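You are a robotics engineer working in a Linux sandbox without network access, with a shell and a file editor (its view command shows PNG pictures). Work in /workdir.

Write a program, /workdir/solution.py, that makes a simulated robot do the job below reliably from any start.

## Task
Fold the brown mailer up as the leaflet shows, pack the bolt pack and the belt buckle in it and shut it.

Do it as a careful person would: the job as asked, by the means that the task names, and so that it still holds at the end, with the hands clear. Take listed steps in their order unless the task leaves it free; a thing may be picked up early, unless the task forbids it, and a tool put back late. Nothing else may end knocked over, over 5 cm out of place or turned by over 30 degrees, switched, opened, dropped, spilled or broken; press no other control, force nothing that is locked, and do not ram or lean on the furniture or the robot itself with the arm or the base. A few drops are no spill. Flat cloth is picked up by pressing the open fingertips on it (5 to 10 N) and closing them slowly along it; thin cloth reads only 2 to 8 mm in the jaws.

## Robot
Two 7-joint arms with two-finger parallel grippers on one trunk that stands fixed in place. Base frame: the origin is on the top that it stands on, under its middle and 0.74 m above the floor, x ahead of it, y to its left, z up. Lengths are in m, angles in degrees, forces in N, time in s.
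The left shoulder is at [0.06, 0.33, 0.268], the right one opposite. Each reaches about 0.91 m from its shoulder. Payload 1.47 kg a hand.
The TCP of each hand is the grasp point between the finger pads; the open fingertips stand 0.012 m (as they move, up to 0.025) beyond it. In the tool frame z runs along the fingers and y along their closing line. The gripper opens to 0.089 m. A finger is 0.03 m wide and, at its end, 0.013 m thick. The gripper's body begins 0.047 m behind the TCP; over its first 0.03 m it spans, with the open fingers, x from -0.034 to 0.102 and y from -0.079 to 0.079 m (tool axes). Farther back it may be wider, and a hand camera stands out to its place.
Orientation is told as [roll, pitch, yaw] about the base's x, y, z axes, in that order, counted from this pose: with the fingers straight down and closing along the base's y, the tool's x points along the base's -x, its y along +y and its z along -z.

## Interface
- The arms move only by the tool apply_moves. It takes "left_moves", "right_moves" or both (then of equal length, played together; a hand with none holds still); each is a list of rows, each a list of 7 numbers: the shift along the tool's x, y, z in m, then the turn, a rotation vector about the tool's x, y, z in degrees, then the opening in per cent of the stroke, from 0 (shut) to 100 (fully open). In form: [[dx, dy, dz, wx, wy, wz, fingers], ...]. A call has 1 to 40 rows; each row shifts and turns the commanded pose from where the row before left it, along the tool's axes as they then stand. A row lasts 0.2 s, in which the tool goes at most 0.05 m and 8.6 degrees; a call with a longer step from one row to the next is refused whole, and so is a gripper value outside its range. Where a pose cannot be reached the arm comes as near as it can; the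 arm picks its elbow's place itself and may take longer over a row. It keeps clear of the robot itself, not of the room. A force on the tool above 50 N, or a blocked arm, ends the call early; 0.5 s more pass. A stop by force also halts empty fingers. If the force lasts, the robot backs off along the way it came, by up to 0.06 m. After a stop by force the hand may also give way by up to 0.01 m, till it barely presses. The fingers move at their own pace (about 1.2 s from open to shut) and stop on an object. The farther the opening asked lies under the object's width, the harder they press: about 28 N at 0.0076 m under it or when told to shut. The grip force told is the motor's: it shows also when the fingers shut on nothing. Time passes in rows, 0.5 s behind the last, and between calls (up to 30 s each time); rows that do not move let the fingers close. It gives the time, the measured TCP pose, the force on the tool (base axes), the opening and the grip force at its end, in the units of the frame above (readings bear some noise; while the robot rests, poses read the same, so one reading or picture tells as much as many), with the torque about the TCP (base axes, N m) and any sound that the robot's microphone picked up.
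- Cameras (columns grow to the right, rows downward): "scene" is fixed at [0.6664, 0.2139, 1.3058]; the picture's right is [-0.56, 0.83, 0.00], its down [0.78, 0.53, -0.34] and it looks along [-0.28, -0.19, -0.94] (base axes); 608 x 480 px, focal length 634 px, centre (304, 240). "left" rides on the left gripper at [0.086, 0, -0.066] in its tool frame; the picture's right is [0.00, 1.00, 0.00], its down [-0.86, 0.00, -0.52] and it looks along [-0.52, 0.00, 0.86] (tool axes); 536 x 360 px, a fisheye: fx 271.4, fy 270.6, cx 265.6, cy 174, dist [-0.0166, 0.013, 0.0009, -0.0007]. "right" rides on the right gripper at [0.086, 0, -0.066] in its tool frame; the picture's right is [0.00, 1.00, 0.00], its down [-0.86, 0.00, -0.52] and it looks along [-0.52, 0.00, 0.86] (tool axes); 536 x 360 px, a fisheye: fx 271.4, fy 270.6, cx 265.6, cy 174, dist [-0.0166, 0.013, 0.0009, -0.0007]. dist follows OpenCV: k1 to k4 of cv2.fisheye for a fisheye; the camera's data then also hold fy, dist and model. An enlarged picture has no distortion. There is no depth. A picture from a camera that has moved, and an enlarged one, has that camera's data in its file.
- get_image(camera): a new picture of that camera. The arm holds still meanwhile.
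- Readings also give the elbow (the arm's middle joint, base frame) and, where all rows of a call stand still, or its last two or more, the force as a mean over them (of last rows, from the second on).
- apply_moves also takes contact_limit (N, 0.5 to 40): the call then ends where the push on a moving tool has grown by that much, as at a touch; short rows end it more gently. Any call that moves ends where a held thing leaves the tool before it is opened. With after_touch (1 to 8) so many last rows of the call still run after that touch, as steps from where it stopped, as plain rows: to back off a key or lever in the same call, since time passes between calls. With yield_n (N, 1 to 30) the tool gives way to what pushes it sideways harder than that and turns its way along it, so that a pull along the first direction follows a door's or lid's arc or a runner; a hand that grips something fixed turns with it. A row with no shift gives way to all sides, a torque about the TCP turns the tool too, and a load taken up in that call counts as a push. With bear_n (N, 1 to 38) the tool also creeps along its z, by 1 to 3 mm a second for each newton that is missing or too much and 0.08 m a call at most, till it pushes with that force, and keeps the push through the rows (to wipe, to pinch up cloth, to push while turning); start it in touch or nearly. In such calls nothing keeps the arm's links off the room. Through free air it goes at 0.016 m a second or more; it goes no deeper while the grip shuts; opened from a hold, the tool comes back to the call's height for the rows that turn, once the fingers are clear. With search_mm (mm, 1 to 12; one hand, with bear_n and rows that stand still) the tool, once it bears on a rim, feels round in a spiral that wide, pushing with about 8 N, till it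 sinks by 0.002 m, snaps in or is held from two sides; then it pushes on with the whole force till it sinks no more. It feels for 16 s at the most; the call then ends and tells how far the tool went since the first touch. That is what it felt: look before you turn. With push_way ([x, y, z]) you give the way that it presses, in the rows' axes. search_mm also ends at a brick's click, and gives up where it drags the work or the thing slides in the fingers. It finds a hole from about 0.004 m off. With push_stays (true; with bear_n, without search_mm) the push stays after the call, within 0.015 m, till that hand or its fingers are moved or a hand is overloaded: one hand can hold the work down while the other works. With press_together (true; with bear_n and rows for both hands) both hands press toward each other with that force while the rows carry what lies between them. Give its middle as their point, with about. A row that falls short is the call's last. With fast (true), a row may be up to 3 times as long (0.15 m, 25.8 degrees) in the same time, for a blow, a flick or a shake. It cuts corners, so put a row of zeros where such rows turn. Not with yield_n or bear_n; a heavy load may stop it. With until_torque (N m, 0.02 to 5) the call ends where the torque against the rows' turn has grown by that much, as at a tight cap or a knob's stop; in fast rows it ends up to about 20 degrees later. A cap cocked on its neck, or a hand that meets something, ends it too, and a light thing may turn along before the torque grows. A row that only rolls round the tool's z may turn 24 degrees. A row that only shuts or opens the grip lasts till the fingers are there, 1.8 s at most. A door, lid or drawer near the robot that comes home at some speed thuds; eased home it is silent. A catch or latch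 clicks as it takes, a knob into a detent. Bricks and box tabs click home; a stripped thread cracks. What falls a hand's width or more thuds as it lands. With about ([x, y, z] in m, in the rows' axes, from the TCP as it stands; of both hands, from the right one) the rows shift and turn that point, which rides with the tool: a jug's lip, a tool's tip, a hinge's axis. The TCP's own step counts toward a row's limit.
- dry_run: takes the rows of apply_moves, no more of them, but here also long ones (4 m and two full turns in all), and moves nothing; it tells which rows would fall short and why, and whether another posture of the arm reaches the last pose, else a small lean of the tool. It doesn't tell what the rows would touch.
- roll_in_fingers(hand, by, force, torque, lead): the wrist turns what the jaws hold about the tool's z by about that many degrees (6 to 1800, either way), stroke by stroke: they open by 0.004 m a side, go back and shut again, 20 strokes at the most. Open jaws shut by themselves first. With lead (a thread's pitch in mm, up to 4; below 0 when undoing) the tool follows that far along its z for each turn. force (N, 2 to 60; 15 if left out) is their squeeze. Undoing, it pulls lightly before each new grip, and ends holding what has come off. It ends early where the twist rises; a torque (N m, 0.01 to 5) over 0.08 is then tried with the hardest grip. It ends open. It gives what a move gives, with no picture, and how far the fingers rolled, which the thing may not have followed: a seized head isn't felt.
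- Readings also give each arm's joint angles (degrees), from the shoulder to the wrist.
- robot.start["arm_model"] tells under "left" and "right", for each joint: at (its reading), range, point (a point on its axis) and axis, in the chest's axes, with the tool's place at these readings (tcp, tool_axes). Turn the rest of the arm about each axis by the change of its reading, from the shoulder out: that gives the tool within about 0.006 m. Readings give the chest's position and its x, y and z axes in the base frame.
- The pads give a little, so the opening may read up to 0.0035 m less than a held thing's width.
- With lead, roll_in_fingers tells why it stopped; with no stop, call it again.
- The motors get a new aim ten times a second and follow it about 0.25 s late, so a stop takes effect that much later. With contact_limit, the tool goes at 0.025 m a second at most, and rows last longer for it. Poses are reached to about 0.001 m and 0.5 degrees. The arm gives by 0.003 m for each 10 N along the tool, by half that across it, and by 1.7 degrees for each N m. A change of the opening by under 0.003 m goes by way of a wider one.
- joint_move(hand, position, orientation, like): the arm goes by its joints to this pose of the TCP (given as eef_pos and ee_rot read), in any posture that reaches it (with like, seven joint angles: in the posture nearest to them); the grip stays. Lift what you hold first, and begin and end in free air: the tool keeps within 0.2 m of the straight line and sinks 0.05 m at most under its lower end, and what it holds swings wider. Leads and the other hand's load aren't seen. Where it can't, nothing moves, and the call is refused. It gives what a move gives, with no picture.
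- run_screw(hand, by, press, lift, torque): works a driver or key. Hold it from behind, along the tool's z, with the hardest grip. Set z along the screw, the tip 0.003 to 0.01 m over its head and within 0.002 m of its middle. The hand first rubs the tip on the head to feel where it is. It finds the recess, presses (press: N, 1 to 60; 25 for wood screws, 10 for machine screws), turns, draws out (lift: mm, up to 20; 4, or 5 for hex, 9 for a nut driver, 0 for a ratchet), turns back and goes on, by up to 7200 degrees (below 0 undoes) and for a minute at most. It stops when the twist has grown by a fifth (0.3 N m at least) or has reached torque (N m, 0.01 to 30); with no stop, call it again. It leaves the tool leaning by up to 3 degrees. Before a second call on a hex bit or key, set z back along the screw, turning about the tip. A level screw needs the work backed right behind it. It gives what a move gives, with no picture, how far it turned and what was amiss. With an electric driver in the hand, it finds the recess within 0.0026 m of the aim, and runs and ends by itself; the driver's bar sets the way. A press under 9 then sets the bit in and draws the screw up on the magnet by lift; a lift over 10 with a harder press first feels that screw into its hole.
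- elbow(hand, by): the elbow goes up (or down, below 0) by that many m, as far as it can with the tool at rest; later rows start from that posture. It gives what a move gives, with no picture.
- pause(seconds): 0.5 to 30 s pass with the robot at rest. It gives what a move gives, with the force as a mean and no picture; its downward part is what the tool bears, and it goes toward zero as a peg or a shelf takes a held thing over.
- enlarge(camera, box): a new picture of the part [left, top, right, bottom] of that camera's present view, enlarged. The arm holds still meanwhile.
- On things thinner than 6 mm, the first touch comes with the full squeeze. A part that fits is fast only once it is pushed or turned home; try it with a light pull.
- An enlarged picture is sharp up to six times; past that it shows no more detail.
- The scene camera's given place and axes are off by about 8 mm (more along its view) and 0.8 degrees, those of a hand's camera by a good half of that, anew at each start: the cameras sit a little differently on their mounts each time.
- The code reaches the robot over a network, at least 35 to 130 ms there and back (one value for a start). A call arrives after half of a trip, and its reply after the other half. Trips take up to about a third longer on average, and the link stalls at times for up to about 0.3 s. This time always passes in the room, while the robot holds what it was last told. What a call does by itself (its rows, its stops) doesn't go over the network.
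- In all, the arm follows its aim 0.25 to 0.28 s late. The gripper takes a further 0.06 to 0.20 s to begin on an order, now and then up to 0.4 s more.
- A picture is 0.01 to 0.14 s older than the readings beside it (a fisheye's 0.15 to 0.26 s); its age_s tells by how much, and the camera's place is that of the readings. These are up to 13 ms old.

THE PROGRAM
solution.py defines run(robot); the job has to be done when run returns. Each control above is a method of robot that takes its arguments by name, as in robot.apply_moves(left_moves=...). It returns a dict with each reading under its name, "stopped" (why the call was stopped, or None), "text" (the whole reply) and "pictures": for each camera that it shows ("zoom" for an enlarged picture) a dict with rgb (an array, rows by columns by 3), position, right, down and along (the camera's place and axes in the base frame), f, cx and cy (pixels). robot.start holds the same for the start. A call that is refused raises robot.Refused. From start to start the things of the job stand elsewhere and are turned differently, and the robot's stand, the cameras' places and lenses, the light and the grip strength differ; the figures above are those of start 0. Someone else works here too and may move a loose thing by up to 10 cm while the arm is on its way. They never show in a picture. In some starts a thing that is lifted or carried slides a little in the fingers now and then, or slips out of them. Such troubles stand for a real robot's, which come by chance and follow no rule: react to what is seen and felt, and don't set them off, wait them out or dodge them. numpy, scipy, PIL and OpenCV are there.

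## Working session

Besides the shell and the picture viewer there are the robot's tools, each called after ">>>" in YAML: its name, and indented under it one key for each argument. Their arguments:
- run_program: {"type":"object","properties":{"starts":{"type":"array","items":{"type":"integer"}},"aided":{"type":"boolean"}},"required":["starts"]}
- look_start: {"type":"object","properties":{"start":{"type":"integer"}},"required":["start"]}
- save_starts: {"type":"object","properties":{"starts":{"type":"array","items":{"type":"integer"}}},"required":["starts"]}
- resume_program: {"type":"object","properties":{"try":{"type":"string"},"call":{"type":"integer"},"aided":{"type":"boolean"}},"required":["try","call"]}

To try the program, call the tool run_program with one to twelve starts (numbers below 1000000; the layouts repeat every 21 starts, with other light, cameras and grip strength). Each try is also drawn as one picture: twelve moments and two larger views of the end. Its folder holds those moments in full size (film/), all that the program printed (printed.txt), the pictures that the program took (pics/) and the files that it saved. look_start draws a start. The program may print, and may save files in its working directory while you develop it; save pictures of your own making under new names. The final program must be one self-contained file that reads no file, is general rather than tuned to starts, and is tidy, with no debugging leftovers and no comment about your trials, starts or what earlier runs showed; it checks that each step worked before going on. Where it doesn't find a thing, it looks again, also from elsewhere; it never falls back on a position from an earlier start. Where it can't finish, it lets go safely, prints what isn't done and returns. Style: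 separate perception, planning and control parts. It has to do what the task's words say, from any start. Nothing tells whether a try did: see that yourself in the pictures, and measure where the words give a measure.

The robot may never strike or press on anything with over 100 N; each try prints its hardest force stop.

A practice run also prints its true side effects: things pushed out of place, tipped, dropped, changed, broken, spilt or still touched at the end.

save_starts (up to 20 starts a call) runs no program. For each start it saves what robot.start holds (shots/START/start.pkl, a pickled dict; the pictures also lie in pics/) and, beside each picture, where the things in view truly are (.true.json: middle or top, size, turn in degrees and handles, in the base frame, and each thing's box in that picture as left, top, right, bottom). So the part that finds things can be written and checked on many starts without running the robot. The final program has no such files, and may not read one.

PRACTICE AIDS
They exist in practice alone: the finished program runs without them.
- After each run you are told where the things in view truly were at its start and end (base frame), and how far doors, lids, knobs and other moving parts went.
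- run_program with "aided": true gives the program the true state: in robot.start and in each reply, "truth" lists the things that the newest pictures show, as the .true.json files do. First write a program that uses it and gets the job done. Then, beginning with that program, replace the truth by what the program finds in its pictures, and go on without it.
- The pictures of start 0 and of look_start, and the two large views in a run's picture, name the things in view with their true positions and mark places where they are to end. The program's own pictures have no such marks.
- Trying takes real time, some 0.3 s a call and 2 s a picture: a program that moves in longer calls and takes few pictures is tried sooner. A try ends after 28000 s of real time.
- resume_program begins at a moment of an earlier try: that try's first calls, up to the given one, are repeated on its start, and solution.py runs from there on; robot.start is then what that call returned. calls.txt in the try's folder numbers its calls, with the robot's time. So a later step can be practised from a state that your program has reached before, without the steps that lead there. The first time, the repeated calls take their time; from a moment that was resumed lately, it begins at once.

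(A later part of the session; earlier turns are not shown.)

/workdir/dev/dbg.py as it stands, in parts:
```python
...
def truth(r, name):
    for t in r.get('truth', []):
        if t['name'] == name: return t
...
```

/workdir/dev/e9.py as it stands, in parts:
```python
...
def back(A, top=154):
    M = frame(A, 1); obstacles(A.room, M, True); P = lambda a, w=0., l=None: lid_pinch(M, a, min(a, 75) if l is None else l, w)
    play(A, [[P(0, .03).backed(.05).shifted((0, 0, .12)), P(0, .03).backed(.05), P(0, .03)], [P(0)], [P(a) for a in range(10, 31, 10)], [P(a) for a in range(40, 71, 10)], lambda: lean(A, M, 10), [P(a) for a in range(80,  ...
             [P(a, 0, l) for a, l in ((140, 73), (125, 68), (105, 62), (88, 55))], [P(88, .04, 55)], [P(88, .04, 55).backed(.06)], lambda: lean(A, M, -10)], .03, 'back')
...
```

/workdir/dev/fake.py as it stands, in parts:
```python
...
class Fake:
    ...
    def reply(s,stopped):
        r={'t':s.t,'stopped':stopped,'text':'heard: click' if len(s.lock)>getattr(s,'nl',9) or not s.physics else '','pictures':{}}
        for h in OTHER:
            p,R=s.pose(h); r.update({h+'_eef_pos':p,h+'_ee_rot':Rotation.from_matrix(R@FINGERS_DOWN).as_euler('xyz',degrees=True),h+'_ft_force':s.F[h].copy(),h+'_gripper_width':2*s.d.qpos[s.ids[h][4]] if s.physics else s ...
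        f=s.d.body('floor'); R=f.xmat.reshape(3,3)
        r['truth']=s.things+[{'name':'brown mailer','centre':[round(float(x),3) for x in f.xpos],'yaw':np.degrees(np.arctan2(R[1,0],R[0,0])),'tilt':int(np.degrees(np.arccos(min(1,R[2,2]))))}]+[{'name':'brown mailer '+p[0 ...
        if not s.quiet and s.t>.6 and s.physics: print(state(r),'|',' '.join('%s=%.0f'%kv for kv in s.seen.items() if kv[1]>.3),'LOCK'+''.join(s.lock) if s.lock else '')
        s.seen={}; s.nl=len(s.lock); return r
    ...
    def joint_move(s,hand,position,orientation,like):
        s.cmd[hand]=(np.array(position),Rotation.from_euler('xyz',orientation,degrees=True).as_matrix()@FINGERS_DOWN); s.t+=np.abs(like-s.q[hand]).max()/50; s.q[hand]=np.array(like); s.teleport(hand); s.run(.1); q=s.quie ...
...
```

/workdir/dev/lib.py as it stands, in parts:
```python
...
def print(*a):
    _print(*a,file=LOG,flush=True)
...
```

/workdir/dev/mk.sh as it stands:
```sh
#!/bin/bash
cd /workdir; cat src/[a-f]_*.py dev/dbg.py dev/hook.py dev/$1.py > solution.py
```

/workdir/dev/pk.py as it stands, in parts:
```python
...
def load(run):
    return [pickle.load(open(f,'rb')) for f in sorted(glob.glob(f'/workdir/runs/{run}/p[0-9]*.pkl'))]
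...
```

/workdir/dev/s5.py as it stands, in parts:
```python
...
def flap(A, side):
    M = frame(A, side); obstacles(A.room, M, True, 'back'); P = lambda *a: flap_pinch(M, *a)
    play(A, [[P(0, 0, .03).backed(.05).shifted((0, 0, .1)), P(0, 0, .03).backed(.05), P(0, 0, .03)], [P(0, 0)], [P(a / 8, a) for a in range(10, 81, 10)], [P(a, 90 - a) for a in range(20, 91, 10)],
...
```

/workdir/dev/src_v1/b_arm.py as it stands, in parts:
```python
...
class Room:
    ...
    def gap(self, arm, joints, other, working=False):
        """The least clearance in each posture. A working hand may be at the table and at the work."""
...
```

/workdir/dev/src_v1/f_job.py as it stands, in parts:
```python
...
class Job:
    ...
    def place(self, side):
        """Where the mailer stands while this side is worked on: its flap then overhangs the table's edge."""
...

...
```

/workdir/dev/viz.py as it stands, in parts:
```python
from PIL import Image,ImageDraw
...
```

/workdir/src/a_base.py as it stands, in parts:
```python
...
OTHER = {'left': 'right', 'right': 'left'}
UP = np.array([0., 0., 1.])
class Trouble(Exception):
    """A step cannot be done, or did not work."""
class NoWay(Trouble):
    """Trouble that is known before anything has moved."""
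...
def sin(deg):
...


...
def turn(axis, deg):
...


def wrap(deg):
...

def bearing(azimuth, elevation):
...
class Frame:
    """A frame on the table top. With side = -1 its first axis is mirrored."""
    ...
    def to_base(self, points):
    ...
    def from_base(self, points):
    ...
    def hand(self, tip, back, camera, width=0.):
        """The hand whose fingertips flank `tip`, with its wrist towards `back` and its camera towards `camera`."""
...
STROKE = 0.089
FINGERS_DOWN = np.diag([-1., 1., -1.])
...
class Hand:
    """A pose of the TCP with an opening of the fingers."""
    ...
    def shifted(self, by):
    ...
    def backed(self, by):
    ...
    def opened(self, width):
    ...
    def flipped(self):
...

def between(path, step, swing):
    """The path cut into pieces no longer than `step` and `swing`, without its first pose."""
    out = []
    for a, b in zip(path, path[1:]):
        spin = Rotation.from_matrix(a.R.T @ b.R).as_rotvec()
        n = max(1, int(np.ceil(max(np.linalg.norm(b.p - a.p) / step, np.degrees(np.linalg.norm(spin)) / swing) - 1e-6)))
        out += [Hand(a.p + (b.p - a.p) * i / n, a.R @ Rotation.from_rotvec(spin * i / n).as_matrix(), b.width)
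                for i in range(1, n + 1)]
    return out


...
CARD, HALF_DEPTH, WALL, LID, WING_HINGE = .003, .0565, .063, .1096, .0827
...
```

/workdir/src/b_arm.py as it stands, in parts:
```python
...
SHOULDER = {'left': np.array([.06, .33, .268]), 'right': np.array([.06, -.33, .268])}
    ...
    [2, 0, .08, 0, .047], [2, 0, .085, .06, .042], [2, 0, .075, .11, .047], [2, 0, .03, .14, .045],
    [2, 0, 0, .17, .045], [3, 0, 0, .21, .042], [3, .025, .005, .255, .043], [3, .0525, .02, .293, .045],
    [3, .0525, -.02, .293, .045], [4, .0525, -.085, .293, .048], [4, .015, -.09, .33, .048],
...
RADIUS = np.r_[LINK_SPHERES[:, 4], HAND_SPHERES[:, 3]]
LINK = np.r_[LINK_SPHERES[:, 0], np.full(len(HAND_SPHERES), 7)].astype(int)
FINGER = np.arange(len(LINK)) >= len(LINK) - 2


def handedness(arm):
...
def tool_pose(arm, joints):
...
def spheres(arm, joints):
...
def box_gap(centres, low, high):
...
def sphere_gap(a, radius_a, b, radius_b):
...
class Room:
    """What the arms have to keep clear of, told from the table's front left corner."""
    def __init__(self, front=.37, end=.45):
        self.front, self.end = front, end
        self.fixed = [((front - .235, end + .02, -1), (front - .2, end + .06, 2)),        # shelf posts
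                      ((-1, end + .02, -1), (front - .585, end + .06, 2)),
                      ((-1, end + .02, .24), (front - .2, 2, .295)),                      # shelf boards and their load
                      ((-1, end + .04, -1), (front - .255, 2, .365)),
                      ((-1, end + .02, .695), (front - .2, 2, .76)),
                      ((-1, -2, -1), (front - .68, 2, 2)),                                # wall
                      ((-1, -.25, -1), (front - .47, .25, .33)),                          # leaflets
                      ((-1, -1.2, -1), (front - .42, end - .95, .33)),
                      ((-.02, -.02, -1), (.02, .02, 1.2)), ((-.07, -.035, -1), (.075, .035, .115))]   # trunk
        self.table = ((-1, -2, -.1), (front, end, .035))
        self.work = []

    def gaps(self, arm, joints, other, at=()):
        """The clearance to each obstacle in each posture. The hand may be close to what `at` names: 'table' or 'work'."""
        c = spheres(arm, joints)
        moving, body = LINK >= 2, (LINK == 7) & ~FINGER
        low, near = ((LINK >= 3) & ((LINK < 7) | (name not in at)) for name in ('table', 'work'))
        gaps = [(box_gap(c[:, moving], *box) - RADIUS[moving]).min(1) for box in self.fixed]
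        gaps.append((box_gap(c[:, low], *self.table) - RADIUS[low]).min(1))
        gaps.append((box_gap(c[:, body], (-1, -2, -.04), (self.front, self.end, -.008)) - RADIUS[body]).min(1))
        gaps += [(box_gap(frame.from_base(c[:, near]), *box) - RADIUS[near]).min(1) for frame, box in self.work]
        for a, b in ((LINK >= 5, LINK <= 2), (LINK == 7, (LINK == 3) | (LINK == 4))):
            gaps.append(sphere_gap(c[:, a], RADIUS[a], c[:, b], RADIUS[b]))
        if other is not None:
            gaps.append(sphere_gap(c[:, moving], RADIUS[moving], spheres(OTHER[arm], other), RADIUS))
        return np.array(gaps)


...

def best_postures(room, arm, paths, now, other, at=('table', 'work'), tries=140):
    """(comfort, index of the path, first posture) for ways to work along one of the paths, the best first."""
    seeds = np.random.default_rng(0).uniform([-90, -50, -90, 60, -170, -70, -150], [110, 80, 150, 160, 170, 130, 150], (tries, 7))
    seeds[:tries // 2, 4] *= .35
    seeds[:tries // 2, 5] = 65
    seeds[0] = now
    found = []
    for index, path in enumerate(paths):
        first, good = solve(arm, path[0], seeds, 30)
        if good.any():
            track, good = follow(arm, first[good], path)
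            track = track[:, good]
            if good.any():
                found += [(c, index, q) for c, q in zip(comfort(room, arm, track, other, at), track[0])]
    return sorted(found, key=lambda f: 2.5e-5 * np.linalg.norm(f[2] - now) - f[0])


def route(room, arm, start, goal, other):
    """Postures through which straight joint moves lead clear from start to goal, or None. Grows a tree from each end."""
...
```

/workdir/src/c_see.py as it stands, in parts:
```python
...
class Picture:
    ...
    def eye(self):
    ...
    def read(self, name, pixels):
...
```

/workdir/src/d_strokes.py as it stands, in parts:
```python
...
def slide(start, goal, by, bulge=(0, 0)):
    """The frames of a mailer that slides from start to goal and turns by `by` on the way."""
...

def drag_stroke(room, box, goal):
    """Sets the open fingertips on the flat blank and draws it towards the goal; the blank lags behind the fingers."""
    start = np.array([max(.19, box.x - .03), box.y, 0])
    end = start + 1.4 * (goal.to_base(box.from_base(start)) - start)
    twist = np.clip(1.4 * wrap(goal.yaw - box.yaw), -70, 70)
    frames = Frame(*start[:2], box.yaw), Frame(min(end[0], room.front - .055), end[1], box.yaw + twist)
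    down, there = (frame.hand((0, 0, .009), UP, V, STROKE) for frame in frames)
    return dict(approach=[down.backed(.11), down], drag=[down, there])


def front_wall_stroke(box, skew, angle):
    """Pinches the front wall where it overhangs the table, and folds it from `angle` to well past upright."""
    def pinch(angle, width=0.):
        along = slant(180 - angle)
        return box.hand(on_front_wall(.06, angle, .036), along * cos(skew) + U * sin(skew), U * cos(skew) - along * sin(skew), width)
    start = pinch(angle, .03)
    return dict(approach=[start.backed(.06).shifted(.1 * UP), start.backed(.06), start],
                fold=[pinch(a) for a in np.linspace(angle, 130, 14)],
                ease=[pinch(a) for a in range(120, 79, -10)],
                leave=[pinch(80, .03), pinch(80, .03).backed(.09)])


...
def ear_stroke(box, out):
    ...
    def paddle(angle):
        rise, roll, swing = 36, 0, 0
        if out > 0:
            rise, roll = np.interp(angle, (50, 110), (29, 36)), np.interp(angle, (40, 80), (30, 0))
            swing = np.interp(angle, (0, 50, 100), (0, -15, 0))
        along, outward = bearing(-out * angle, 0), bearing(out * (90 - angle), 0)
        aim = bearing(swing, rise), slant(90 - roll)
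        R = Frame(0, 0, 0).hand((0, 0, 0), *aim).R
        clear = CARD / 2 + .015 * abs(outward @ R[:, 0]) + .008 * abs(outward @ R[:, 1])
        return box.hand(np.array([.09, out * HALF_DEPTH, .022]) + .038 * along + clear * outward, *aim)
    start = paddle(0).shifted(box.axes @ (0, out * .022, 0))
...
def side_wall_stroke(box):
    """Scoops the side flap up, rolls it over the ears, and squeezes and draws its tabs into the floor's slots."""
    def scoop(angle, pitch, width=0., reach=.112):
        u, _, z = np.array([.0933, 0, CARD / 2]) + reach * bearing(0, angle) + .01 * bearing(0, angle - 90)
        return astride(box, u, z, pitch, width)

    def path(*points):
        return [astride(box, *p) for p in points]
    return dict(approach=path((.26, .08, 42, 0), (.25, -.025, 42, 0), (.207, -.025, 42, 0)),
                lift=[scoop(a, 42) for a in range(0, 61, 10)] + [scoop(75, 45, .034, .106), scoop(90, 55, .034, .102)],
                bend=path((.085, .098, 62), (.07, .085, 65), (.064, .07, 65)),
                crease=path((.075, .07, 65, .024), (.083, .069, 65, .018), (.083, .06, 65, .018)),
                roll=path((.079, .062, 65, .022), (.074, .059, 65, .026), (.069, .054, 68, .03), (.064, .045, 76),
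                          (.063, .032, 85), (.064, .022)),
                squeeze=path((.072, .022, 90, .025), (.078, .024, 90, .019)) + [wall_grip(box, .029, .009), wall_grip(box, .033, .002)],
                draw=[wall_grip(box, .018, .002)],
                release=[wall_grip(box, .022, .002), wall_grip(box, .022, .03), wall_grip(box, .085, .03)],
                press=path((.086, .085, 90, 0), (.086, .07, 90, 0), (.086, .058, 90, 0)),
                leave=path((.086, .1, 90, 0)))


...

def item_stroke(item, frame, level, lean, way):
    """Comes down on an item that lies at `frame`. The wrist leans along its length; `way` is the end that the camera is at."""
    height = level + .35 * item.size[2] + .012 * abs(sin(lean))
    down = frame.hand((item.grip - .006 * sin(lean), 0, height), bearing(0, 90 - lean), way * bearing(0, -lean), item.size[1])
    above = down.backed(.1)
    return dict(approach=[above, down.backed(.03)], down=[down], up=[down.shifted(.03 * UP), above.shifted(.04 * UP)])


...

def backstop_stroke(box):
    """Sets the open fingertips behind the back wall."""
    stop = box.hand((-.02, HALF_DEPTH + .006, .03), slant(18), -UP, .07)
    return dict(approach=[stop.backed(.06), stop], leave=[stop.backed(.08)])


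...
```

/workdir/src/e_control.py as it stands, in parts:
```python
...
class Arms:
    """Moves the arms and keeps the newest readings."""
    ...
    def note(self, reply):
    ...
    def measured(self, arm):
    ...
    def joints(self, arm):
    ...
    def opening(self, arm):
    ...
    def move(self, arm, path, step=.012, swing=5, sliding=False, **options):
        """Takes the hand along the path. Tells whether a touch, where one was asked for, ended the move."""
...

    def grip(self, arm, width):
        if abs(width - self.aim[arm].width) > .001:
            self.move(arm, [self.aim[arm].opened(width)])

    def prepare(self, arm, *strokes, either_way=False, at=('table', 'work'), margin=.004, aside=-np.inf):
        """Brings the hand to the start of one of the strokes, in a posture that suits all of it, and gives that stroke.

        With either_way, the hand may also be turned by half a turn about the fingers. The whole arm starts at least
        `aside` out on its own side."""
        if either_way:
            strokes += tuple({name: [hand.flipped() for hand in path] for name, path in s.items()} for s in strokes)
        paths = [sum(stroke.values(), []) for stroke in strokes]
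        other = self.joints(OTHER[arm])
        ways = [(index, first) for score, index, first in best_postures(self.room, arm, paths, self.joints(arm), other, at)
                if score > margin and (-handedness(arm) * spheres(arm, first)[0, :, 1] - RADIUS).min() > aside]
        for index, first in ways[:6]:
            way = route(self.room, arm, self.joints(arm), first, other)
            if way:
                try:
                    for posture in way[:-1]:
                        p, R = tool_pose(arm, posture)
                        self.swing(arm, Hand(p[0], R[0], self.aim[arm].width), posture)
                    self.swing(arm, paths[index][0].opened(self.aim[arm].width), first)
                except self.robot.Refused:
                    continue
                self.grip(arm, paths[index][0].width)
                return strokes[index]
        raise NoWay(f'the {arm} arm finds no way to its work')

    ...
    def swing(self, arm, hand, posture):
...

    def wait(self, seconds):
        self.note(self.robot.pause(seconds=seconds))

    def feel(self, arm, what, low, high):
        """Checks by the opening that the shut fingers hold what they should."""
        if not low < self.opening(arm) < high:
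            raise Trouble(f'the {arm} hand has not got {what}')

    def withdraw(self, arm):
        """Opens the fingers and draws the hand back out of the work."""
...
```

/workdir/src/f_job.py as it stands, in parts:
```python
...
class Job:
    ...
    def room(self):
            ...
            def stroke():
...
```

>>> resume_program:
  try: "040_start3"
  call: 31

```text
start 3: the program ran to its end; ended at 105 s after 20 calls; force stops 0; side effects: none; picture: runs/042_start3/film.png
truly, at the start (base frame, m): brown mailer middle [0.167, -0.101, 0.002], turned 119.0 degrees; bolt pack middle [0.244, -0.44, 0.009], turned -138.0 degrees; brown mailer inside top [0.163, -0.103, 0.003], turned 119.0 degrees; belt buckle middle [0.114, 0.23, 0.011], turned 22.0 degrees; push rivet middle [0.01, -0.677, 0.017], turned -90.0 degrees; heater key middle [0.085, -0.685, 0.014], turned 78.0 degrees; push rivet middle [0.01, -0.633, 0.017], turned -90.0 degrees; switch slider middle [0.155, -0.685, 0.017], turned 90.0 degrees; fan key middle [0.085, -0.627, 0.014], turned 74.0 degrees; rivet block middle [0.01, -0.655, 0.009], turned 90.0 degrees; switch slider middle [0.155, -0.627, 0.017], turned 96.0 degrees; memory key middle [0.23, -0.685, 0.014], turned 90.0 degrees; relay middle [0.085, -0.57, 0.008], turned 90.0 degrees; circuit board middle [0.0, -0.9, 0.021], turned 90.0 degrees; switch slider middle [0.155, -0.569, 0.017], turned 102.0 degrees; memory key middle [0.23, -0.627, 0.014], turned 86.0 degrees
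truly, at the end (base frame, m): brown mailer middle [0.167, -0.101, 0.002], turned 119.0 degrees; bolt pack middle [0.244, -0.44, 0.009], turned -138.0 degrees; brown mailer inside top [0.163, -0.103, 0.003], turned 119.0 degrees; belt buckle middle [0.114, 0.23, 0.011], turned 22.0 degrees; brown mailer right front ear middle [0.187, 0.041, 0.002], turned to -0.0 degrees (shut 90.0, open 0.0); safety goggles middle [-0.09, 0.6, 0.328], turned 90.0 degrees; brown mailer right inner wall middle [0.072, 0.068, 0.002], turned to 0.0 degrees (shut 90.0, open 0.0); brown mailer right wall top middle [0.089, 0.039, 0.002], turned to 0.0 degrees (shut 90.0, open 0.0); brown mailer right outer wall middle [0.106, 0.008, 0.002], turned to -0.0 degrees (shut 90.0, open 0.0)
truly, parts that move: brown mailer back wall turns from 90 (shut) to 0 (open) degrees: -0 at the start, -0 to -0 on the way, -0 at the end; brown mailer front wall turns from 90 (shut) to 0 (open) degrees: 0 at the start, 0 to 0 on the way, 0 at the end; brown mailer right outer wall turns from 90 (shut) to 0 (open) degrees: -0 at the start, -0 to -0 on the way, -0 at the end; brown mailer right back ear turns from 90 (shut) to 0 (open) degrees: 0 at the start, 0 to 0 on the way, 0 at the end; brown mailer right front ear turns from 90 (shut) to 0 (open) degrees: -0 at the start, -0 to -0 on the way, -0 at the end; brown mailer right wall top turns from 90 (shut) to 0 (open) degrees: 0 at the start, 0 to 0 on the way, 0 at the end; brown mailer left outer wall turns from 90 (shut) to 0 (open) degrees: -0 at the start, -0 to -0 on the way, -0 at the end; brown mailer left back ear turns from 90 (shut) to 0 (open) degrees: 0 at the start, 0 to 0 on the way, 0 at the end
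solution.py:1525: UserWarning: Gimbal lock detected. Setting third angle to zero since it is not possible to uniquely determine all angles.
  try: out = f(self, *a, **k)
[-10.6 -35.   30.   95.8 -26.4  32.5  39.9]
(0.28, 0.34, 0.37) (0.25, 0.47, 0.37) False [0.251 0.47  0.37 ] [-1.  -0.4 -0.6]
(0.23, 0.34, 0.37) (0.2, 0.47, 0.37) False [0.201 0.47  0.37 ] [ 0.  -0.6 -0.3]
(0.19, 0.34, 0.37) (0.16, 0.47, 0.37) False [0.161 0.47  0.37 ] [ 0.6 -0.4 -0.1]
(0.23, 0.34, 0.27) (0.2, 0.47, 0.27) False [0.201 0.471 0.27 ] [ 0.2 -0.2 -0.5]
(0.19, 0.34, 0.27) (0.16, 0.47, 0.27) False [0.161 0.47  0.27 ] [-0.2 -0.3 -0.3]
```

```bash
cd /workdir; cat > dev/e16.py <<'E'
def run(robot):
    A = Arms(robot, Room(.32, .39))
    def go(q):
        q = np.array(q, float); p, R = tool_pose('left', q)
        try: A.swing('left', Hand(p[0], R[0], .088), q); ok = True
        except Trouble as e: ok = False
        e = np.linalg.norm(A.measured('left').p - p[0])
        return ok and e < .0025, e
    for j2, j3 in ((30, 110), (45, 110), (60, 80), (82, 100)):
        rest = [j2, j3, 95, -30, 80, 10]
        go([0] + rest)
        for j1 in np.arange(-10, -50, -1.5):
            ok, e = go([j1] + rest)
            if not ok: break
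        q = A.joints('left'); print(j2, j1, q, '%.4f' % e, A.room.gap('left', q, None), A.reply['stopped'])
        go([0] + rest)
E
dev/mk.sh e16
```

```text
(no output)
```

>>> resume_program:
  try: "040_start3"
  call: 31

```text
start 3: the program ran to its end; ended at 94 s after 43 calls; force stops 0; side effects: none; picture: runs/043_start3/film.png
truly, at the start (base frame, m): brown mailer middle [0.167, -0.101, 0.002], turned 119.0 degrees; bolt pack middle [0.244, -0.44, 0.009], turned -138.0 degrees; brown mailer inside top [0.163, -0.103, 0.003], turned 119.0 degrees; belt buckle middle [0.114, 0.23, 0.011], turned 22.0 degrees; push rivet middle [0.01, -0.677, 0.017], turned -90.0 degrees; heater key middle [0.085, -0.685, 0.014], turned 78.0 degrees; push rivet middle [0.01, -0.633, 0.017], turned -90.0 degrees; switch slider middle [0.155, -0.685, 0.017], turned 90.0 degrees; fan key middle [0.085, -0.627, 0.014], turned 74.0 degrees; rivet block middle [0.01, -0.655, 0.009], turned 90.0 degrees; switch slider middle [0.155, -0.627, 0.017], turned 96.0 degrees; memory key middle [0.23, -0.685, 0.014], turned 90.0 degrees; relay middle [0.085, -0.57, 0.008], turned 90.0 degrees; circuit board middle [0.0, -0.9, 0.021], turned 90.0 degrees; switch slider middle [0.155, -0.569, 0.017], turned 102.0 degrees; memory key middle [0.23, -0.627, 0.014], turned 86.0 degrees
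truly, at the end (base frame, m): brown mailer middle [0.167, -0.101, 0.002], turned 119.0 degrees; bolt pack middle [0.244, -0.44, 0.009], turned -138.0 degrees; brown mailer inside top [0.163, -0.103, 0.003], turned 119.0 degrees; belt buckle middle [0.114, 0.23, 0.011], turned 22.0 degrees; brown mailer left outer wall middle [0.228, -0.21, 0.002], turned to -0.0 degrees (shut 90.0, open 0.0); brown mailer left back ear middle [0.147, -0.244, 0.002], turned to 0.0 degrees (shut 90.0, open 0.0); brown mailer left wall top middle [0.245, -0.241, 0.002], turned to 0.0 degrees (shut 90.0, open 0.0); brown mailer left front ear middle [0.299, -0.159, 0.002], turned to -0.0 degrees (shut 90.0, open 0.0); brown mailer back wall middle [0.09, -0.144, 0.002], turned to -0.0 degrees (shut 90.0, open 0.0); brown mailer left inner wall middle [0.261, -0.271, 0.002], turned to 0.0 degrees (shut 90.0, open 0.0); brown mailer front wall middle [0.244, -0.058, 0.002], turned to 0.0 degrees (shut 90.0, open 0.0); brown mailer left lid wing middle [0.065, -0.278, 0.002], turned to 0.0 degrees (shut 90.0, open 0.0); brown mailer lid middle [0.014, -0.186, 0.002], turned to -0.0 degrees (shut 90.0, open 0.0); brown mailer right outer wall middle [0.106, 0.008, 0.002], turned to -0.0 degrees (shut 90.0, open 0.0); brown mailer right back ear middle [0.035, -0.043, 0.002], turned to 0.0 degrees (shut 90.0, open 0.0); brown mailer right front ear middle [0.187, 0.041, 0.002], turned to -0.0 degrees (shut 90.0, open 0.0)
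truly, parts that move: brown mailer back wall turns from 90 (shut) to 0 (open) degrees: -0 at the start, -0 to -0 on the way, -0 at the end; brown mailer front wall turns from 90 (shut) to 0 (open) degrees: 0 at the start, 0 to 0 on the way, 0 at the end; brown mailer right outer wall turns from 90 (shut) to 0 (open) degrees: -0 at the start, -0 to -0 on the way, -0 at the end; brown mailer right back ear turns from 90 (shut) to 0 (open) degrees: 0 at the start, 0 to 0 on the way, 0 at the end; brown mailer right front ear turns from 90 (shut) to 0 (open) degrees: -0 at the start, -0 to -0 on the way, -0 at the end; brown mailer right wall top turns from 90 (shut) to 0 (open) degrees: 0 at the start, 0 to 0 on the way, 0 at the end; brown mailer left outer wall turns from 90 (shut) to 0 (open) degrees: -0 at the start, -0 to -0 on the way, -0 at the end; brown mailer left back ear turns from 90 (shut) to 0 (open) degrees: 0 at the start, 0 to 0 on the way, 0 at the end
30 -25.0 [-22.1  33.3 110.5  94.9 -33.8  81.6  12.7] 0.0040 [0.0071] stopped (left hand): the arm was blocked (upper arm on something outside); the commanded pose is now the measured one
45 -20.5 [-17.7  42.5 106.8  92.8 -28.4  79.2   8.4] 0.0136 [0.0219] stopped (left hand): the arm was blocked (upper arm on something outside); the commanded pose is now the measured one
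60 -20.5 [-19.   56.7  77.2  95.3 -26.6  78.5   7.8] 0.0064 [0.0366] stopped (left hand): the arm was blocked (upper arm on something outside); the commanded pose is now the measured one
82 -20.5 [-20.2  78.6  97.6  95.3 -26.4  78.3   7.7] 0.0087 [0.054] stopped (left hand): the arm was blocked (upper arm on something outside); the commanded pose is now the measured one
```

```bash
cd /workdir
cat > dev/t36.py <<'E'
exec(open('/workdir/dev/pk.py').read())
for run in sys.argv[1:]:
    last={}
    for i,d in enumerate(load(run)):
        for n in ('bolt pack','belt buckle'):
            t=truth(d,n)
            if t and last.get(n)!=t['centre']: last[n]=t['centre']; print(run,'p%02d t%.0f'%(i+1,d['reading']['t']),n,t['centre'],t['yaw'])
E
python3 dev/t36.py 040_start0 040_start14 040_start9; grep -v "fit p" runs/040_start0/log.txt | sed -n 20,75p | cut -c1-170
```

```text
040_start0 p01 t3 bolt pack [0.282, -0.283, 0.009] -139.0
040_start0 p01 t3 belt buckle [0.248, 0.325, 0.011] 23.0
040_start0 p20 t278 bolt pack [0.276, -0.216, 0.009] -151.0
040_start14 p01 t6 bolt pack [0.129, -0.211, 0.009] -74.0
040_start14 p01 t6 belt buckle [0.263, 0.376, 0.011] 87.0
040_start9 p01 t6 bolt pack [0.195, -0.317, 0.009] 159.0
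040_start9 p01 t6 belt buckle [0.274, 0.394, 0.011] 89.0
STEP 1 folding the front wall t70 room 0.368 0.490
  t72 r prepare pictures<find_mailer [  35   -6  -21  129   36   84 -133]
 SEEN p12 [ 0.2469  0.0135 83.1944] err [-1.1 -0.5  0.2] fw=-3/0 
  t76 r prepare drag<reach_front_wall [  56   -9   10  144    2   45 -110]
  t79 r drag<reach_front_wall approach F[0 0 0] w0.0888  
   STOP stopped in row 4 (right hand): the force on the tool changed by as much as was asked; the commanded pose now lies on the row's line, as far along as the tool go
  t80 r drag<reach_front_wall  F[0 0 0] w0.0888  True
  t83 r drag<reach_front_wall  F[-2  0  7] w0.0890  
  t85 r drag<reach_front_wall  F[0 1 0] w0.0889  
  t87 r prepare pictures<find_mailer [ 38 -38 -12 150  28  60 -26]
 SEEN p13 [ 0.2852  0.0227 72.599 ] err [ 0.2 -0.3 -0.4] fw=-6/0 
  t88 r prepare reach_front_wall<raise_front_wall the right arm finds no way to its work
  t91 r prepare drag<reach_front_wall [  56   -4    5  139    0   45 -102]
  t93 r drag<reach_front_wall approach F[ 0  0 -1] w0.0889  
   STOP stopped in row 4 (right hand): the force on the tool changed by as much as was asked; the commanded pose now lies on the row's line, as far along as the tool go
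  t95 r drag<reach_front_wall  F[0 1 0] w0.0889  True
  t97 r drag<reach_front_wall  F[-1 -2  6] w0.0890  
  t98 r drag<reach_front_wall  F[0 0 0] w0.0888  
  t100 r prepare pictures<find_mailer [ 40 -34 -13 148  28  59 -26]
 SEEN p14 [ 0.2914  0.0272 69.6151] err [-0.6 -0.8 -0.4] fw=-4/0 
  t101 r prepare reach_front_wall<raise_front_wall the right arm finds no way to its work
  t105 r prepare drag<reach_front_wall [  61   -3    0  138    0   46 -100]
  t107 r drag<reach_front_wall approach F[0 0 0] w0.0888  
   STOP stopped in row 4 (right hand): the force on the tool changed by as much as was asked; the commanded pose now lies on the row's line, as far along as the tool go
  t108 r drag<reach_front_wall  F[0 0 1] w0.0888  True
  t110 r drag<reach_front_wall  F[-1 -2  7] w0.0890  
  t112 r drag<reach_front_wall  F[-1  1  0] w0.0886  
  t114 r prepare pictures<find_mailer [ 42 -34 -15 148  27  57 -25]
 SEEN p15 [ 0.2952  0.0301 67.1759] err [-0.8  0.1  0.2] fw=-2/0 
  t115 r prepare reach_front_wall<raise_front_wall the right arm finds no way to its work
  t118 r prepare drag<reach_front_wall [ 61  -2  -1 137   0  46 -97]
  t120 r drag<reach_front_wall approach F[0 0 0] w0.0886  
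   STOP stopped in row 4 (right hand): the force on the tool changed by as much as was asked; the commanded pose now lies on the row's line, as far along as the tool go
  t122 r drag<reach_front_wall  F[ 0 -2  1] w0.0886  True
  t124 r drag<reach_front_wall  F[ 0 -2  6] w0.0886  
  t125 r drag<reach_front_wall  F[ 0 -1  0] w0.0886  
  t127 r prepare pictures<find_mailer [ 42 -33 -15 147  28  57 -25]
 SEEN p16 [ 0.2963  0.0361 64.91  ] err [-0.7  0.1 -0.1] fw=-2/0 
  t136 r prepare<reach_front_wall  F[ 1  0 -1] w0.0302  
  t136 r prepare reach_front_wall<raise_front_wall [-21  85  59  74  15  93 -27]
  t140 r raise_front_wall<f approach F[1 0 0] w0.0302  
  t141 r raise_front_wall<f  F[ 0 -1  2] w0.0032 M0.297,0.036,65 tilt1  
  t150 r raise_front_wall<f fold F[-1  0  1] w0.0032 M0.295,0.038,65 tilt1 fw=129 
  t153 r raise_front_wall<f ease F[0 0 0] w0.0029 M0.296,0.036,65 fw=79 
  t156 r raise_front_wall<f leave F[-1  0  0] w0.0299 M0.293,0.037,65 fw=65 
  t158 r prepare pictures<find_mailer [ -9 -37  28 145  51  75 -44]
 SEEN p17 [ 0.2923  0.0373 65.272 ] err [-0.7  0.3  0.3] fw=65/65 
STEP 2 folding the back wall t159 
  t161 r prepare park<take_hold [-35 -19  27 126   9  71 -13]
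  t168 l prepare<take_hold  F[0 0 0] w0.0500 M0.293,0.037,65  
  t168 l prepare take_hold<raise_back_wall [  5  63  84 100 -66 103 -14]
  t169 l take_hold<raise_back_wall  F[ 0 -1  0] w0.0500 M0.293,0.037,65  
  t171 l take_hold<raise_back_wall  F[0 1 4] w0.0031 M0.306,0.030,65 fw=86 
  t178 l take_hold<raise_back_wall  F[0 0 0] w0.0031 M0.290,-0.050,-60 fw=89 
  t180 r prepare pictures<find_mailer [-24 -43  42 133  38  83  85]
 SEEN p18 [  0.2902  -0.0487 -60.0152] err [ 0.2  0.3 -0. ] fw=90/90 
```

```bash
cd /workdir; sed -n '122,138p;181,196p' runs/040_start0/log.txt | cut -c1-190; grep -A17 "STEP 4" runs/040_start14/log.txt | tail -9 | cut -c1-190
```

```text
STEP 4 locking the first side wall t278 
  t286 r prepare roll_wall<f [-32  19  20 124  29  75 122]
  t289 r roll_wall<f approach F[0 0 0] w0.0000 M0.291,-0.049,-60 row=3 rwt=2 
  t293 r roll_wall<f lift F[ 0 -1  0] w0.0340 M0.290,-0.049,-60 rbe=89 riw=5 row=87 rwt=6 
  t295 r roll_wall<f bend F[ 2 -2  3] w0.0345 M0.290,-0.049,-60 rbe=91 riw=31 row=90 rwt=58 
   STOP stopped in row 6 (right hand): the held thing left the tool; the commanded pose is now the measured one
  t298 r roll_wall<f crease F[-2  1 10] w0.0188 M0.291,-0.049,-60 rbe=89 riw=50 row=88 rwt=79 
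  t305 r roll_wall<f roll F[0 1 1] w0.0342 M0.291,-0.050,-60 rfe=92 riw=71 rwt=83 
  t308 r roll_wall<f squeeze F[ 1 -2 -7] w0.0097 M0.291,-0.051,-60 tilt2 rfe=90 riw=110 rwt=70 
  t310 r roll_wall<f draw F[-4 -8 19] w0.0097 M0.291,-0.049,-60  
  t313 r roll_wall<f release F[0 0 0] w0.0306 M0.291,-0.050,-60  
    heard: click, click
  t315 r roll_wall<f press F[-8 -3 25] w0.0001 M0.292,-0.049,-60 riw=99 rwt=80 
  t316 r roll_wall<f leave F[ 0 -1  0] w0.0001 M0.291,-0.049,-60  
  t318 r prepare pictures<find_mailer [  2 -33  25 135  25  74  98]
   fit p21 mailer 0.81 
   fit p21 mailer 0.82 
STEP 7 locking the second side wall t425 
  t429 r prepare roll_wall<f [-32  49  45  89   0  89 -44]
  t432 r roll_wall<f approach F[ 0 -1 -1] w0.0000 M0.277,-0.064,147 tilt1 low=3 
  t437 r roll_wall<f lift F[ 1 -1  0] w0.0343 M0.277,-0.064,147 tilt1 liw=5 low=86 lwt=6 
  t438 r roll_wall<f bend F[ 1 -1  2] w0.0343 M0.276,-0.064,147 tilt1 liw=11 low=90 lwt=76 
  t440 r roll_wall<f crease F[-1  1 14] w0.0190 M0.277,-0.064,147 liw=16 low=86 lwt=88 
  t447 r roll_wall<f roll F[-1  1  1] w0.0340 M0.277,-0.064,147 liw=59 low=89 lwt=93 
  t450 r roll_wall<f squeeze F[ 2 -2 -5] w0.0089 M0.276,-0.065,147 tilt1 liw=110 lwt=70 
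  t453 r roll_wall<f draw F[-3 -4 17] w0.0096 M0.277,-0.063,148  
  t455 r roll_wall<f release F[0 0 0] w0.0304 M0.277,-0.064,147 liw=104 lwt=75 
    heard: click, click
  t458 r roll_wall<f press F[-9 -1 26] w0.0000 M0.278,-0.064,148 tilt1 liw=93 lwt=88 
  t459 r roll_wall<f leave F[1 0 0] w0.0000 M0.277,-0.064,147 tilt1 liw=91 
  t461 r prepare pictures<find_mailer [-17 -27  42 124  24  87  30]
   fit p26 mailer 0.84 
   fit p26 mailer 0.84 
  t264 r roll_wall<f draw F[-7 -5 19] w0.0096 M0.292,-0.069,-60  
  t266 r roll_wall<f release F[0 0 0] w0.0301 M0.292,-0.071,-60 riw=107 
    heard: click, click
  t269 r roll_wall<f press F[-8 -3 24] w0.0001 M0.292,-0.070,-60 riw=99 rwt=81 
  t270 r roll_wall<f leave F[0 0 1] w0.0001 M0.291,-0.071,-60  
  t272 r prepare pictures<find_mailer [  1 -34  23 136  24  75  95]
   fit p18 mailer 0.82 
   fit p18 mailer 0.82 
 SEEN p18 [  0.2919  -0.0701 -60.8056] err [-0.1  0.9 -0.8] fw=90/90 bw=80/83 l=-32/? rfe=90/90 rbe=90/? row=90/90 rwt=90/81 riw=90/98 lbe=0/-13 
```

```bash
cd /workdir; cp -r src dev/src_v2; python3 - <<'E'
import re
def sub(f,a,b):
    s=open(f).read(); assert s.count(a)==1,(f,a,s.count(a)); open(f,'w').write(s.replace(a,b))
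B='src/b_arm.py'
sub(B,"""    [2, 0, 0, .17, .045], [3, 0, 0, .21, .042],""","""    [2, 0, 0, .05, .056], [2, 0, 0, .09, .057], [2, 0, 0, .125, .057], [2, 0, 0, .16, .052], [3, 0, 0, .21, .044],
   """)
sub(B,'''        self.work = []

    def gaps(self, arm, joints, other, at=()):
        """The clearance to each obstacle in each posture. The hand may be close to what `at` names: 'table' or 'work'."""
        c = spheres(arm, joints)
        moving, body = LINK >= 2, (LINK == 7) & ~FINGER
        low, near = ((LINK >= 3) & ((LINK < 7) | (name not in at)) for name in ('table', 'work'))
        gaps = [(box_gap(c[:, moving], *box) - RADIUS[moving]).min(1) for box in self.fixed]
        gaps.append((box_gap(c[:, low], *self.table) - RADIUS[low]).min(1))
        gaps.append((box_gap(c[:, body], (-1, -2, -.04), (self.front, self.end, -.008)) - RADIUS[body]).min(1))
        gaps += [(box_gap(frame.from_base(c[:, near]), *box) - RADIUS[near]).min(1) for frame, box in self.work]
        for a, b in ((LINK >= 5, LINK <= 2), (LINK == 7, (LINK == 3) | (LINK == 4))):
            gaps.append(sphere_gap(c[:, a], RADIUS[a], c[:, b], RADIUS[b]))
        if other is not None:
            gaps.append(sphere_gap(c[:, moving], RADIUS[moving], spheres(OTHER[arm], other), RADIUS))
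        return np.array(gaps)
''','''        self.work = []         # the parts of the mailer: name, axes, origin and the corners of a box in these axes

    def gaps(self, arm, joints, other, at=()):
        """The clearance to each obstacle in each posture. The hand may be close to the parts that `at` names.

        Without a posture for the other arm, only its fixed column counts."""
        c = spheres(arm, joints)
        moving, body = LINK >= 2, (LINK == 7) & ~FINGER
        gaps = [(box_gap(c[:, moving], *box) - RADIUS[moving]).min(1) for box in self.fixed]
        gaps.append((box_gap(c[:, body], (-1, -2, -.04), (self.front, self.end, -.008)) - RADIUS[body]).min(1))
        for name, axes, origin, box in [('table', np.eye(3), 0, self.table)] + self.work:
            near = (LINK >= 3) & ((LINK < 7) | (name not in at))
            gaps.append((box_gap((c[:, near] - origin) @ axes, *box) - RADIUS[near]).min(1))
        for a, b in ((LINK >= 5, LINK <= 2), (LINK == 7, (LINK == 3) | (LINK == 4))):
            gaps.append(sphere_gap(c[:, a], RADIUS[a], c[:, b], RADIUS[b]))
        there, joints = (LINK <= 1, np.zeros(7)) if other is None else (LINK >= 0, other)
        gaps.append(sphere_gap(c[:, moving], RADIUS[moving], spheres(OTHER[arm], joints)[:, there], RADIUS[there]))
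        return np.array(gaps)
''')
sub(B,"def best_postures(room, arm, paths, now, other, at=('table', 'work'), tries=140):","def best_postures(room, arm, paths, now, other, at, tries=140):")
sub(B,"FINGER = np.arange(len(LINK)) >= len(LINK) - 2\n","FINGER = np.arange(len(LINK)) >= len(LINK) - 2\nAT_WORK = ('table', 'tray', 'lid')\n")

D='src/d_strokes.py'
s=open(D).read()
a=s.index('def drag_stroke'); b=s.index('def front_wall_stroke')
s=s[:a]+'''def drag_stroke(room, box, goal, u):
    """Sets the open fingertips on the flat blank at u and draws it towards the goal, as far as they stay over the table.

    The blank turns with fingers on a side wall; with fingers on its floor it only slides."""
    by = wrap(goal.yaw - box.yaw) if u else 0
    beyond = max(0, Frame(goal.x, goal.y, box.yaw + by).to_base(u * U)[0] - room.front + .06)
    hands = [frame.hand((u, 0, .009), UP, U if u else V, STROKE)
             for frame in [box] + slide(box, Frame(goal.x - beyond, goal.y, 0), by)]
    return dict(approach=[hands[0].backed(.11), hands[0]], drag=hands)


'''+s[b:]
a=s.index('def item_stroke'); b=s.index('def backstop_stroke')
s=s[:a]+'''def item_grip(item, frame, level, lean, way):
    """The shut hand on an item at that frame and level. The wrist leans along its length; the camera is at the end `way`."""
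    height = level + .35 * item.size[2] + .012 * abs(sin(lean))
    tip = item.grip - .006 * sin(lean), 0, height
    return frame.hand(tip, bearing(0, 90 - lean), way * bearing(0, -lean), item.size[1]).opened(0.)


def pick_stroke(item, lean, way):
    grip = item_grip(item, item.frame, item.level, lean, way)
    round_it = grip.opened(.056 if item.level else .074)
    return dict(approach=[round_it.backed(.1), round_it.backed(.035)], down=[round_it], lift=[grip.shifted(.02 * UP)])


def place_strokes(item, lean, way, box, goal, packed):
    """Ways to carry the picked item to the goal, turning either way round, and to set it down there.

    One that is packed comes in past the lid's wings, and is eased against the back wall to leave room for the tuck flap."""
    level, height = (CARD, .085) if packed else (0., .085 if item.level or item.frame.y * goal.y < 0 else .04)
    u = np.clip(box.from_base(item.frame.origin)[0], -.19, .19)
    gates = [Frame(*box.to_base((u, v, 0))[:2], goal.yaw) for v in (-.005, -.05)] if packed else [goal]
    down = item_grip(item, goal, level + .002, lean, way)
    rest = down.shifted(box.axes @ (0, .009 * packed, 0))
    free = rest.opened(item.size[1] + .007)
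    by = wrap(goal.yaw - item.frame.yaw)
    return [dict(carry=[item_grip(item, frame, height, lean, way) for frame in [item.frame] + slide(item.frame, gate, spin) + [goal]],
                 lower=[down], settle=[rest], leave=[free, free.shifted(.09 * UP)])
            for gate in gates for spin in (by, by - 360 * np.sign(by)) if abs(spin) < 290]


def free_spots(room, box, others):
    """Places on the table where an arm can pick an item up with upright fingers, whichever way it lies; the best first."""
    spots = np.array([(x, y, 0) for x in np.arange(room.front - .07, .15, -.03) for y in np.arange(-.3, .25, .03)])
    good = box_gap(box.from_base(spots), (-.1, -.06, -1), (.1, .2, 1)) > .1
    for centre, radius in [(SHOULDER[arm], .21) for arm in OTHER] + [((0, 0), .19)] + [(o.values, .13) for o in others]:
        good &= np.linalg.norm(spots[:, :2] - centre[:2], axis=1) > radius
    return sorted(spots[good], key=lambda spot: np.linalg.norm(spot[:2] - (.25, .15)))


'''+s[b:]
s=s.replace("np.array([.09, out * HALF_DEPTH, .022]) + .038 * along","np.array([.09, out * HALF_DEPTH, .022 if out > 0 else .034]) + .038 * along")
s=s.replace("press=path((.086, .085, 90, 0), (.086, .07, 90, 0), (.086, .058, 90, 0)),\n                leave=path((.086, .1, 90, 0)))","press=path((.084, .085, 90, 0), (.084, .07, 90, 0), (.084, .055, 90, 0)),\n                leave=path((.084, .1, 90, 0)))")
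open(D,'w').write(s)

C='src/e_control.py'
s=open(C).read()
a=s.index('    def prepare('); b=s.index('    def wait(')
s=s[:a]+'''    def prepare(self, arm, *strokes, either_way=False, at=AT_WORK, margin=.004, aside=-np.inf, clear_of=None):
        """Brings the hand to the start of one of the strokes, in a posture that suits all of it, and gives that stroke.

        With either_way, the hand may also be turned by half a turn about the fingers. The whole arm starts at least
        `aside` out on its own side, and clear of the other arm as it stands or, with clear_of, as it is going to."""
        if either_way:
            strokes += tuple({name: [hand.flipped() for hand in path] for name, path in s.items()} for s in strokes)
        paths, other = [whole(stroke) for stroke in strokes], self.joints(OTHER[arm])
        found = best_postures(self.room, arm, paths, self.joints(arm), other if clear_of is None else clear_of, at)
        ways = [(index, first) for score, index, first in found
                if score > margin and (-handedness(arm) * spheres(arm, first)[0, :, 1] - RADIUS).min() > aside]
        for index, first in ways[:6]:
            way = route(self.room, arm, self.joints(arm), first, other)
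            if way:
                try:
                    for posture in way[:-1]:
                        self.swing(arm, posture)
                    self.swing(arm, first, paths[index][0])
                except self.robot.Refused:
                    continue
                self.grip(arm, paths[index][0].width)
                return strokes[index]
        raise NoWay(f'the {arm} arm finds no way to its work')

    def prepare_past(self, arm, strokes, at, margin):
        """Like prepare, but the other arm first goes to where it leaves the most room."""
        found = best_postures(self.room, arm, [whole(stroke) for stroke in strokes], self.joints(arm), None, at)
        if not found or found[0][0] < margin:
            raise NoWay(f'the {arm} arm does not reach its work')
        self.park(OTHER[arm], found[0][2])
        return self.prepare(arm, *strokes, at=at, margin=margin)

    def park(self, arm, clear_of=None):
        """Takes the arm out of the other's way."""
        places = [Frame(0, 0, 0).hand((.45, -handedness(arm) * y, .25), UP, U, self.aim[arm].width) for y in (.36, .28)]
        if clear_of is not None or min(np.linalg.norm(place.p - self.aim[arm].p) for place in places) > .02:
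            self.prepare(arm, *(dict(park=[place]) for place in places), either_way=True, at=(), aside=.13, clear_of=clear_of)

    def swing(self, arm, posture, hand=None):
        """Goes to the posture by the joints, with the hand just at `hand` if that is given. A stopped arm goes back."""
        def go(posture, hand=None):
            (p,), (R,) = tool_pose(arm, posture) if hand is None else ([hand.p], [hand.R])
            self.note(self.robot.joint_move(hand=arm, position=p.tolist(), orientation=roll_pitch_yaw(R), like=posture.tolist()))
            self.aim[arm] = self.measured(arm) if self.reply['stopped'] else Hand(p, R, self.aim[arm].width)
            return self.reply['stopped']
        before = self.joints(arm)
        stopped = go(posture, hand)
        if stopped:
            go(before)
            raise Trouble(f'the {arm} arm was stopped on its way: {stopped}')

'''+s[b:]
s=s.replace('''        """Checks by the opening that the shut fingers hold what they should."""
        if not low < self.opening(arm) < high:
''','''        """Checks by the opening that the shut fingers hold what they should."""
        if self.opening(arm) > high:
            self.wait(1)
        if not low < self.opening(arm) < high:
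''')
s=s.replace('''    def grip(self, arm, width):''','''    def reach(self, arm, path, limit=5.):
        """Takes the hand along a path that should be free, and stops if it meets something."""
        if self.move(arm, path, step=.005, contact_limit=limit):
            raise Trouble(f'the {arm} hand has met something in its way')

    def grip(self, arm, width):''')
open(C,'w').write(s)

A='src/a_base.py'
sub(A,'''def between(path, step, swing):''','''def roll_pitch_yaw(R):
    """The hand's axes as the robot is told them."""
    R = R @ FINGERS_DOWN
    yaw = np.degrees(np.arctan2(R[1, 0], R[0, 0]))
    R = turn(UP, -yaw) @ R
    return np.degrees([np.arctan2(-R[1, 2], R[1, 1]), np.arctan2(-R[2, 0], R[0, 0])]).tolist() + [float(yaw)]


def whole(stroke):
    return sum(stroke.values(), [])


def between(path, step, swing):''')
E
sed -n 9,22p src/b_arm.py
```

```text
JOINT_LOW = np.array([-175, -116, -175, -3, -175, -95, -175.])
JOINT_HIGH = np.array([175, 118, 175, 181, 175, 178, 175.])
LEVERAGE = np.array([1, 1, 1, 1, .5, .7, .3])
SHOULDER = {'left': np.array([.06, .33, .268]), 'right': np.array([.06, -.33, .268])}
# Spheres that cover the links (link, x, y, z, radius) and the hand (x, y, z, radius in tool axes).
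LINK_SPHERES = np.array([
    [0, 0, 0, -.22, .052], [0, 0, 0, -.15, .048], [1, 0, 0, -.07, .047], [1, 0, 0, 0, .047], [1, 0, .03, 0, .047],
    [2, 0, .08, 0, .047], [2, 0, .085, .06, .042], [2, 0, .075, .11, .047], [2, 0, .03, .14, .045],
    [2, 0, 0, .05, .056], [2, 0, 0, .09, .057], [2, 0, 0, .125, .057], [2, 0, 0, .16, .052], [3, 0, 0, .21, .044],
    [3, .025, .005, .255, .043], [3, .0525, .02, .293, .045],
    [3, .0525, -.02, .293, .045], [4, .0525, -.085, .293, .048], [4, .015, -.09, .33, .048],
    [4, -.02, -.08, .37, .048], [4, -.025, -.02, .4, .042], [4, -.025, 0, .44, .04], [4, -.025, 0, .48, .04],
    [5, -.025, -.01, .5, .04], [5, -.025, -.045, .54, .032], [5, -.025, -.058, .59, .03],
    [5, -.025, -.045, .6355, .04], [6, -.025, .015, .6355, .042], [6, -.06, .01, .6355, .042],
```

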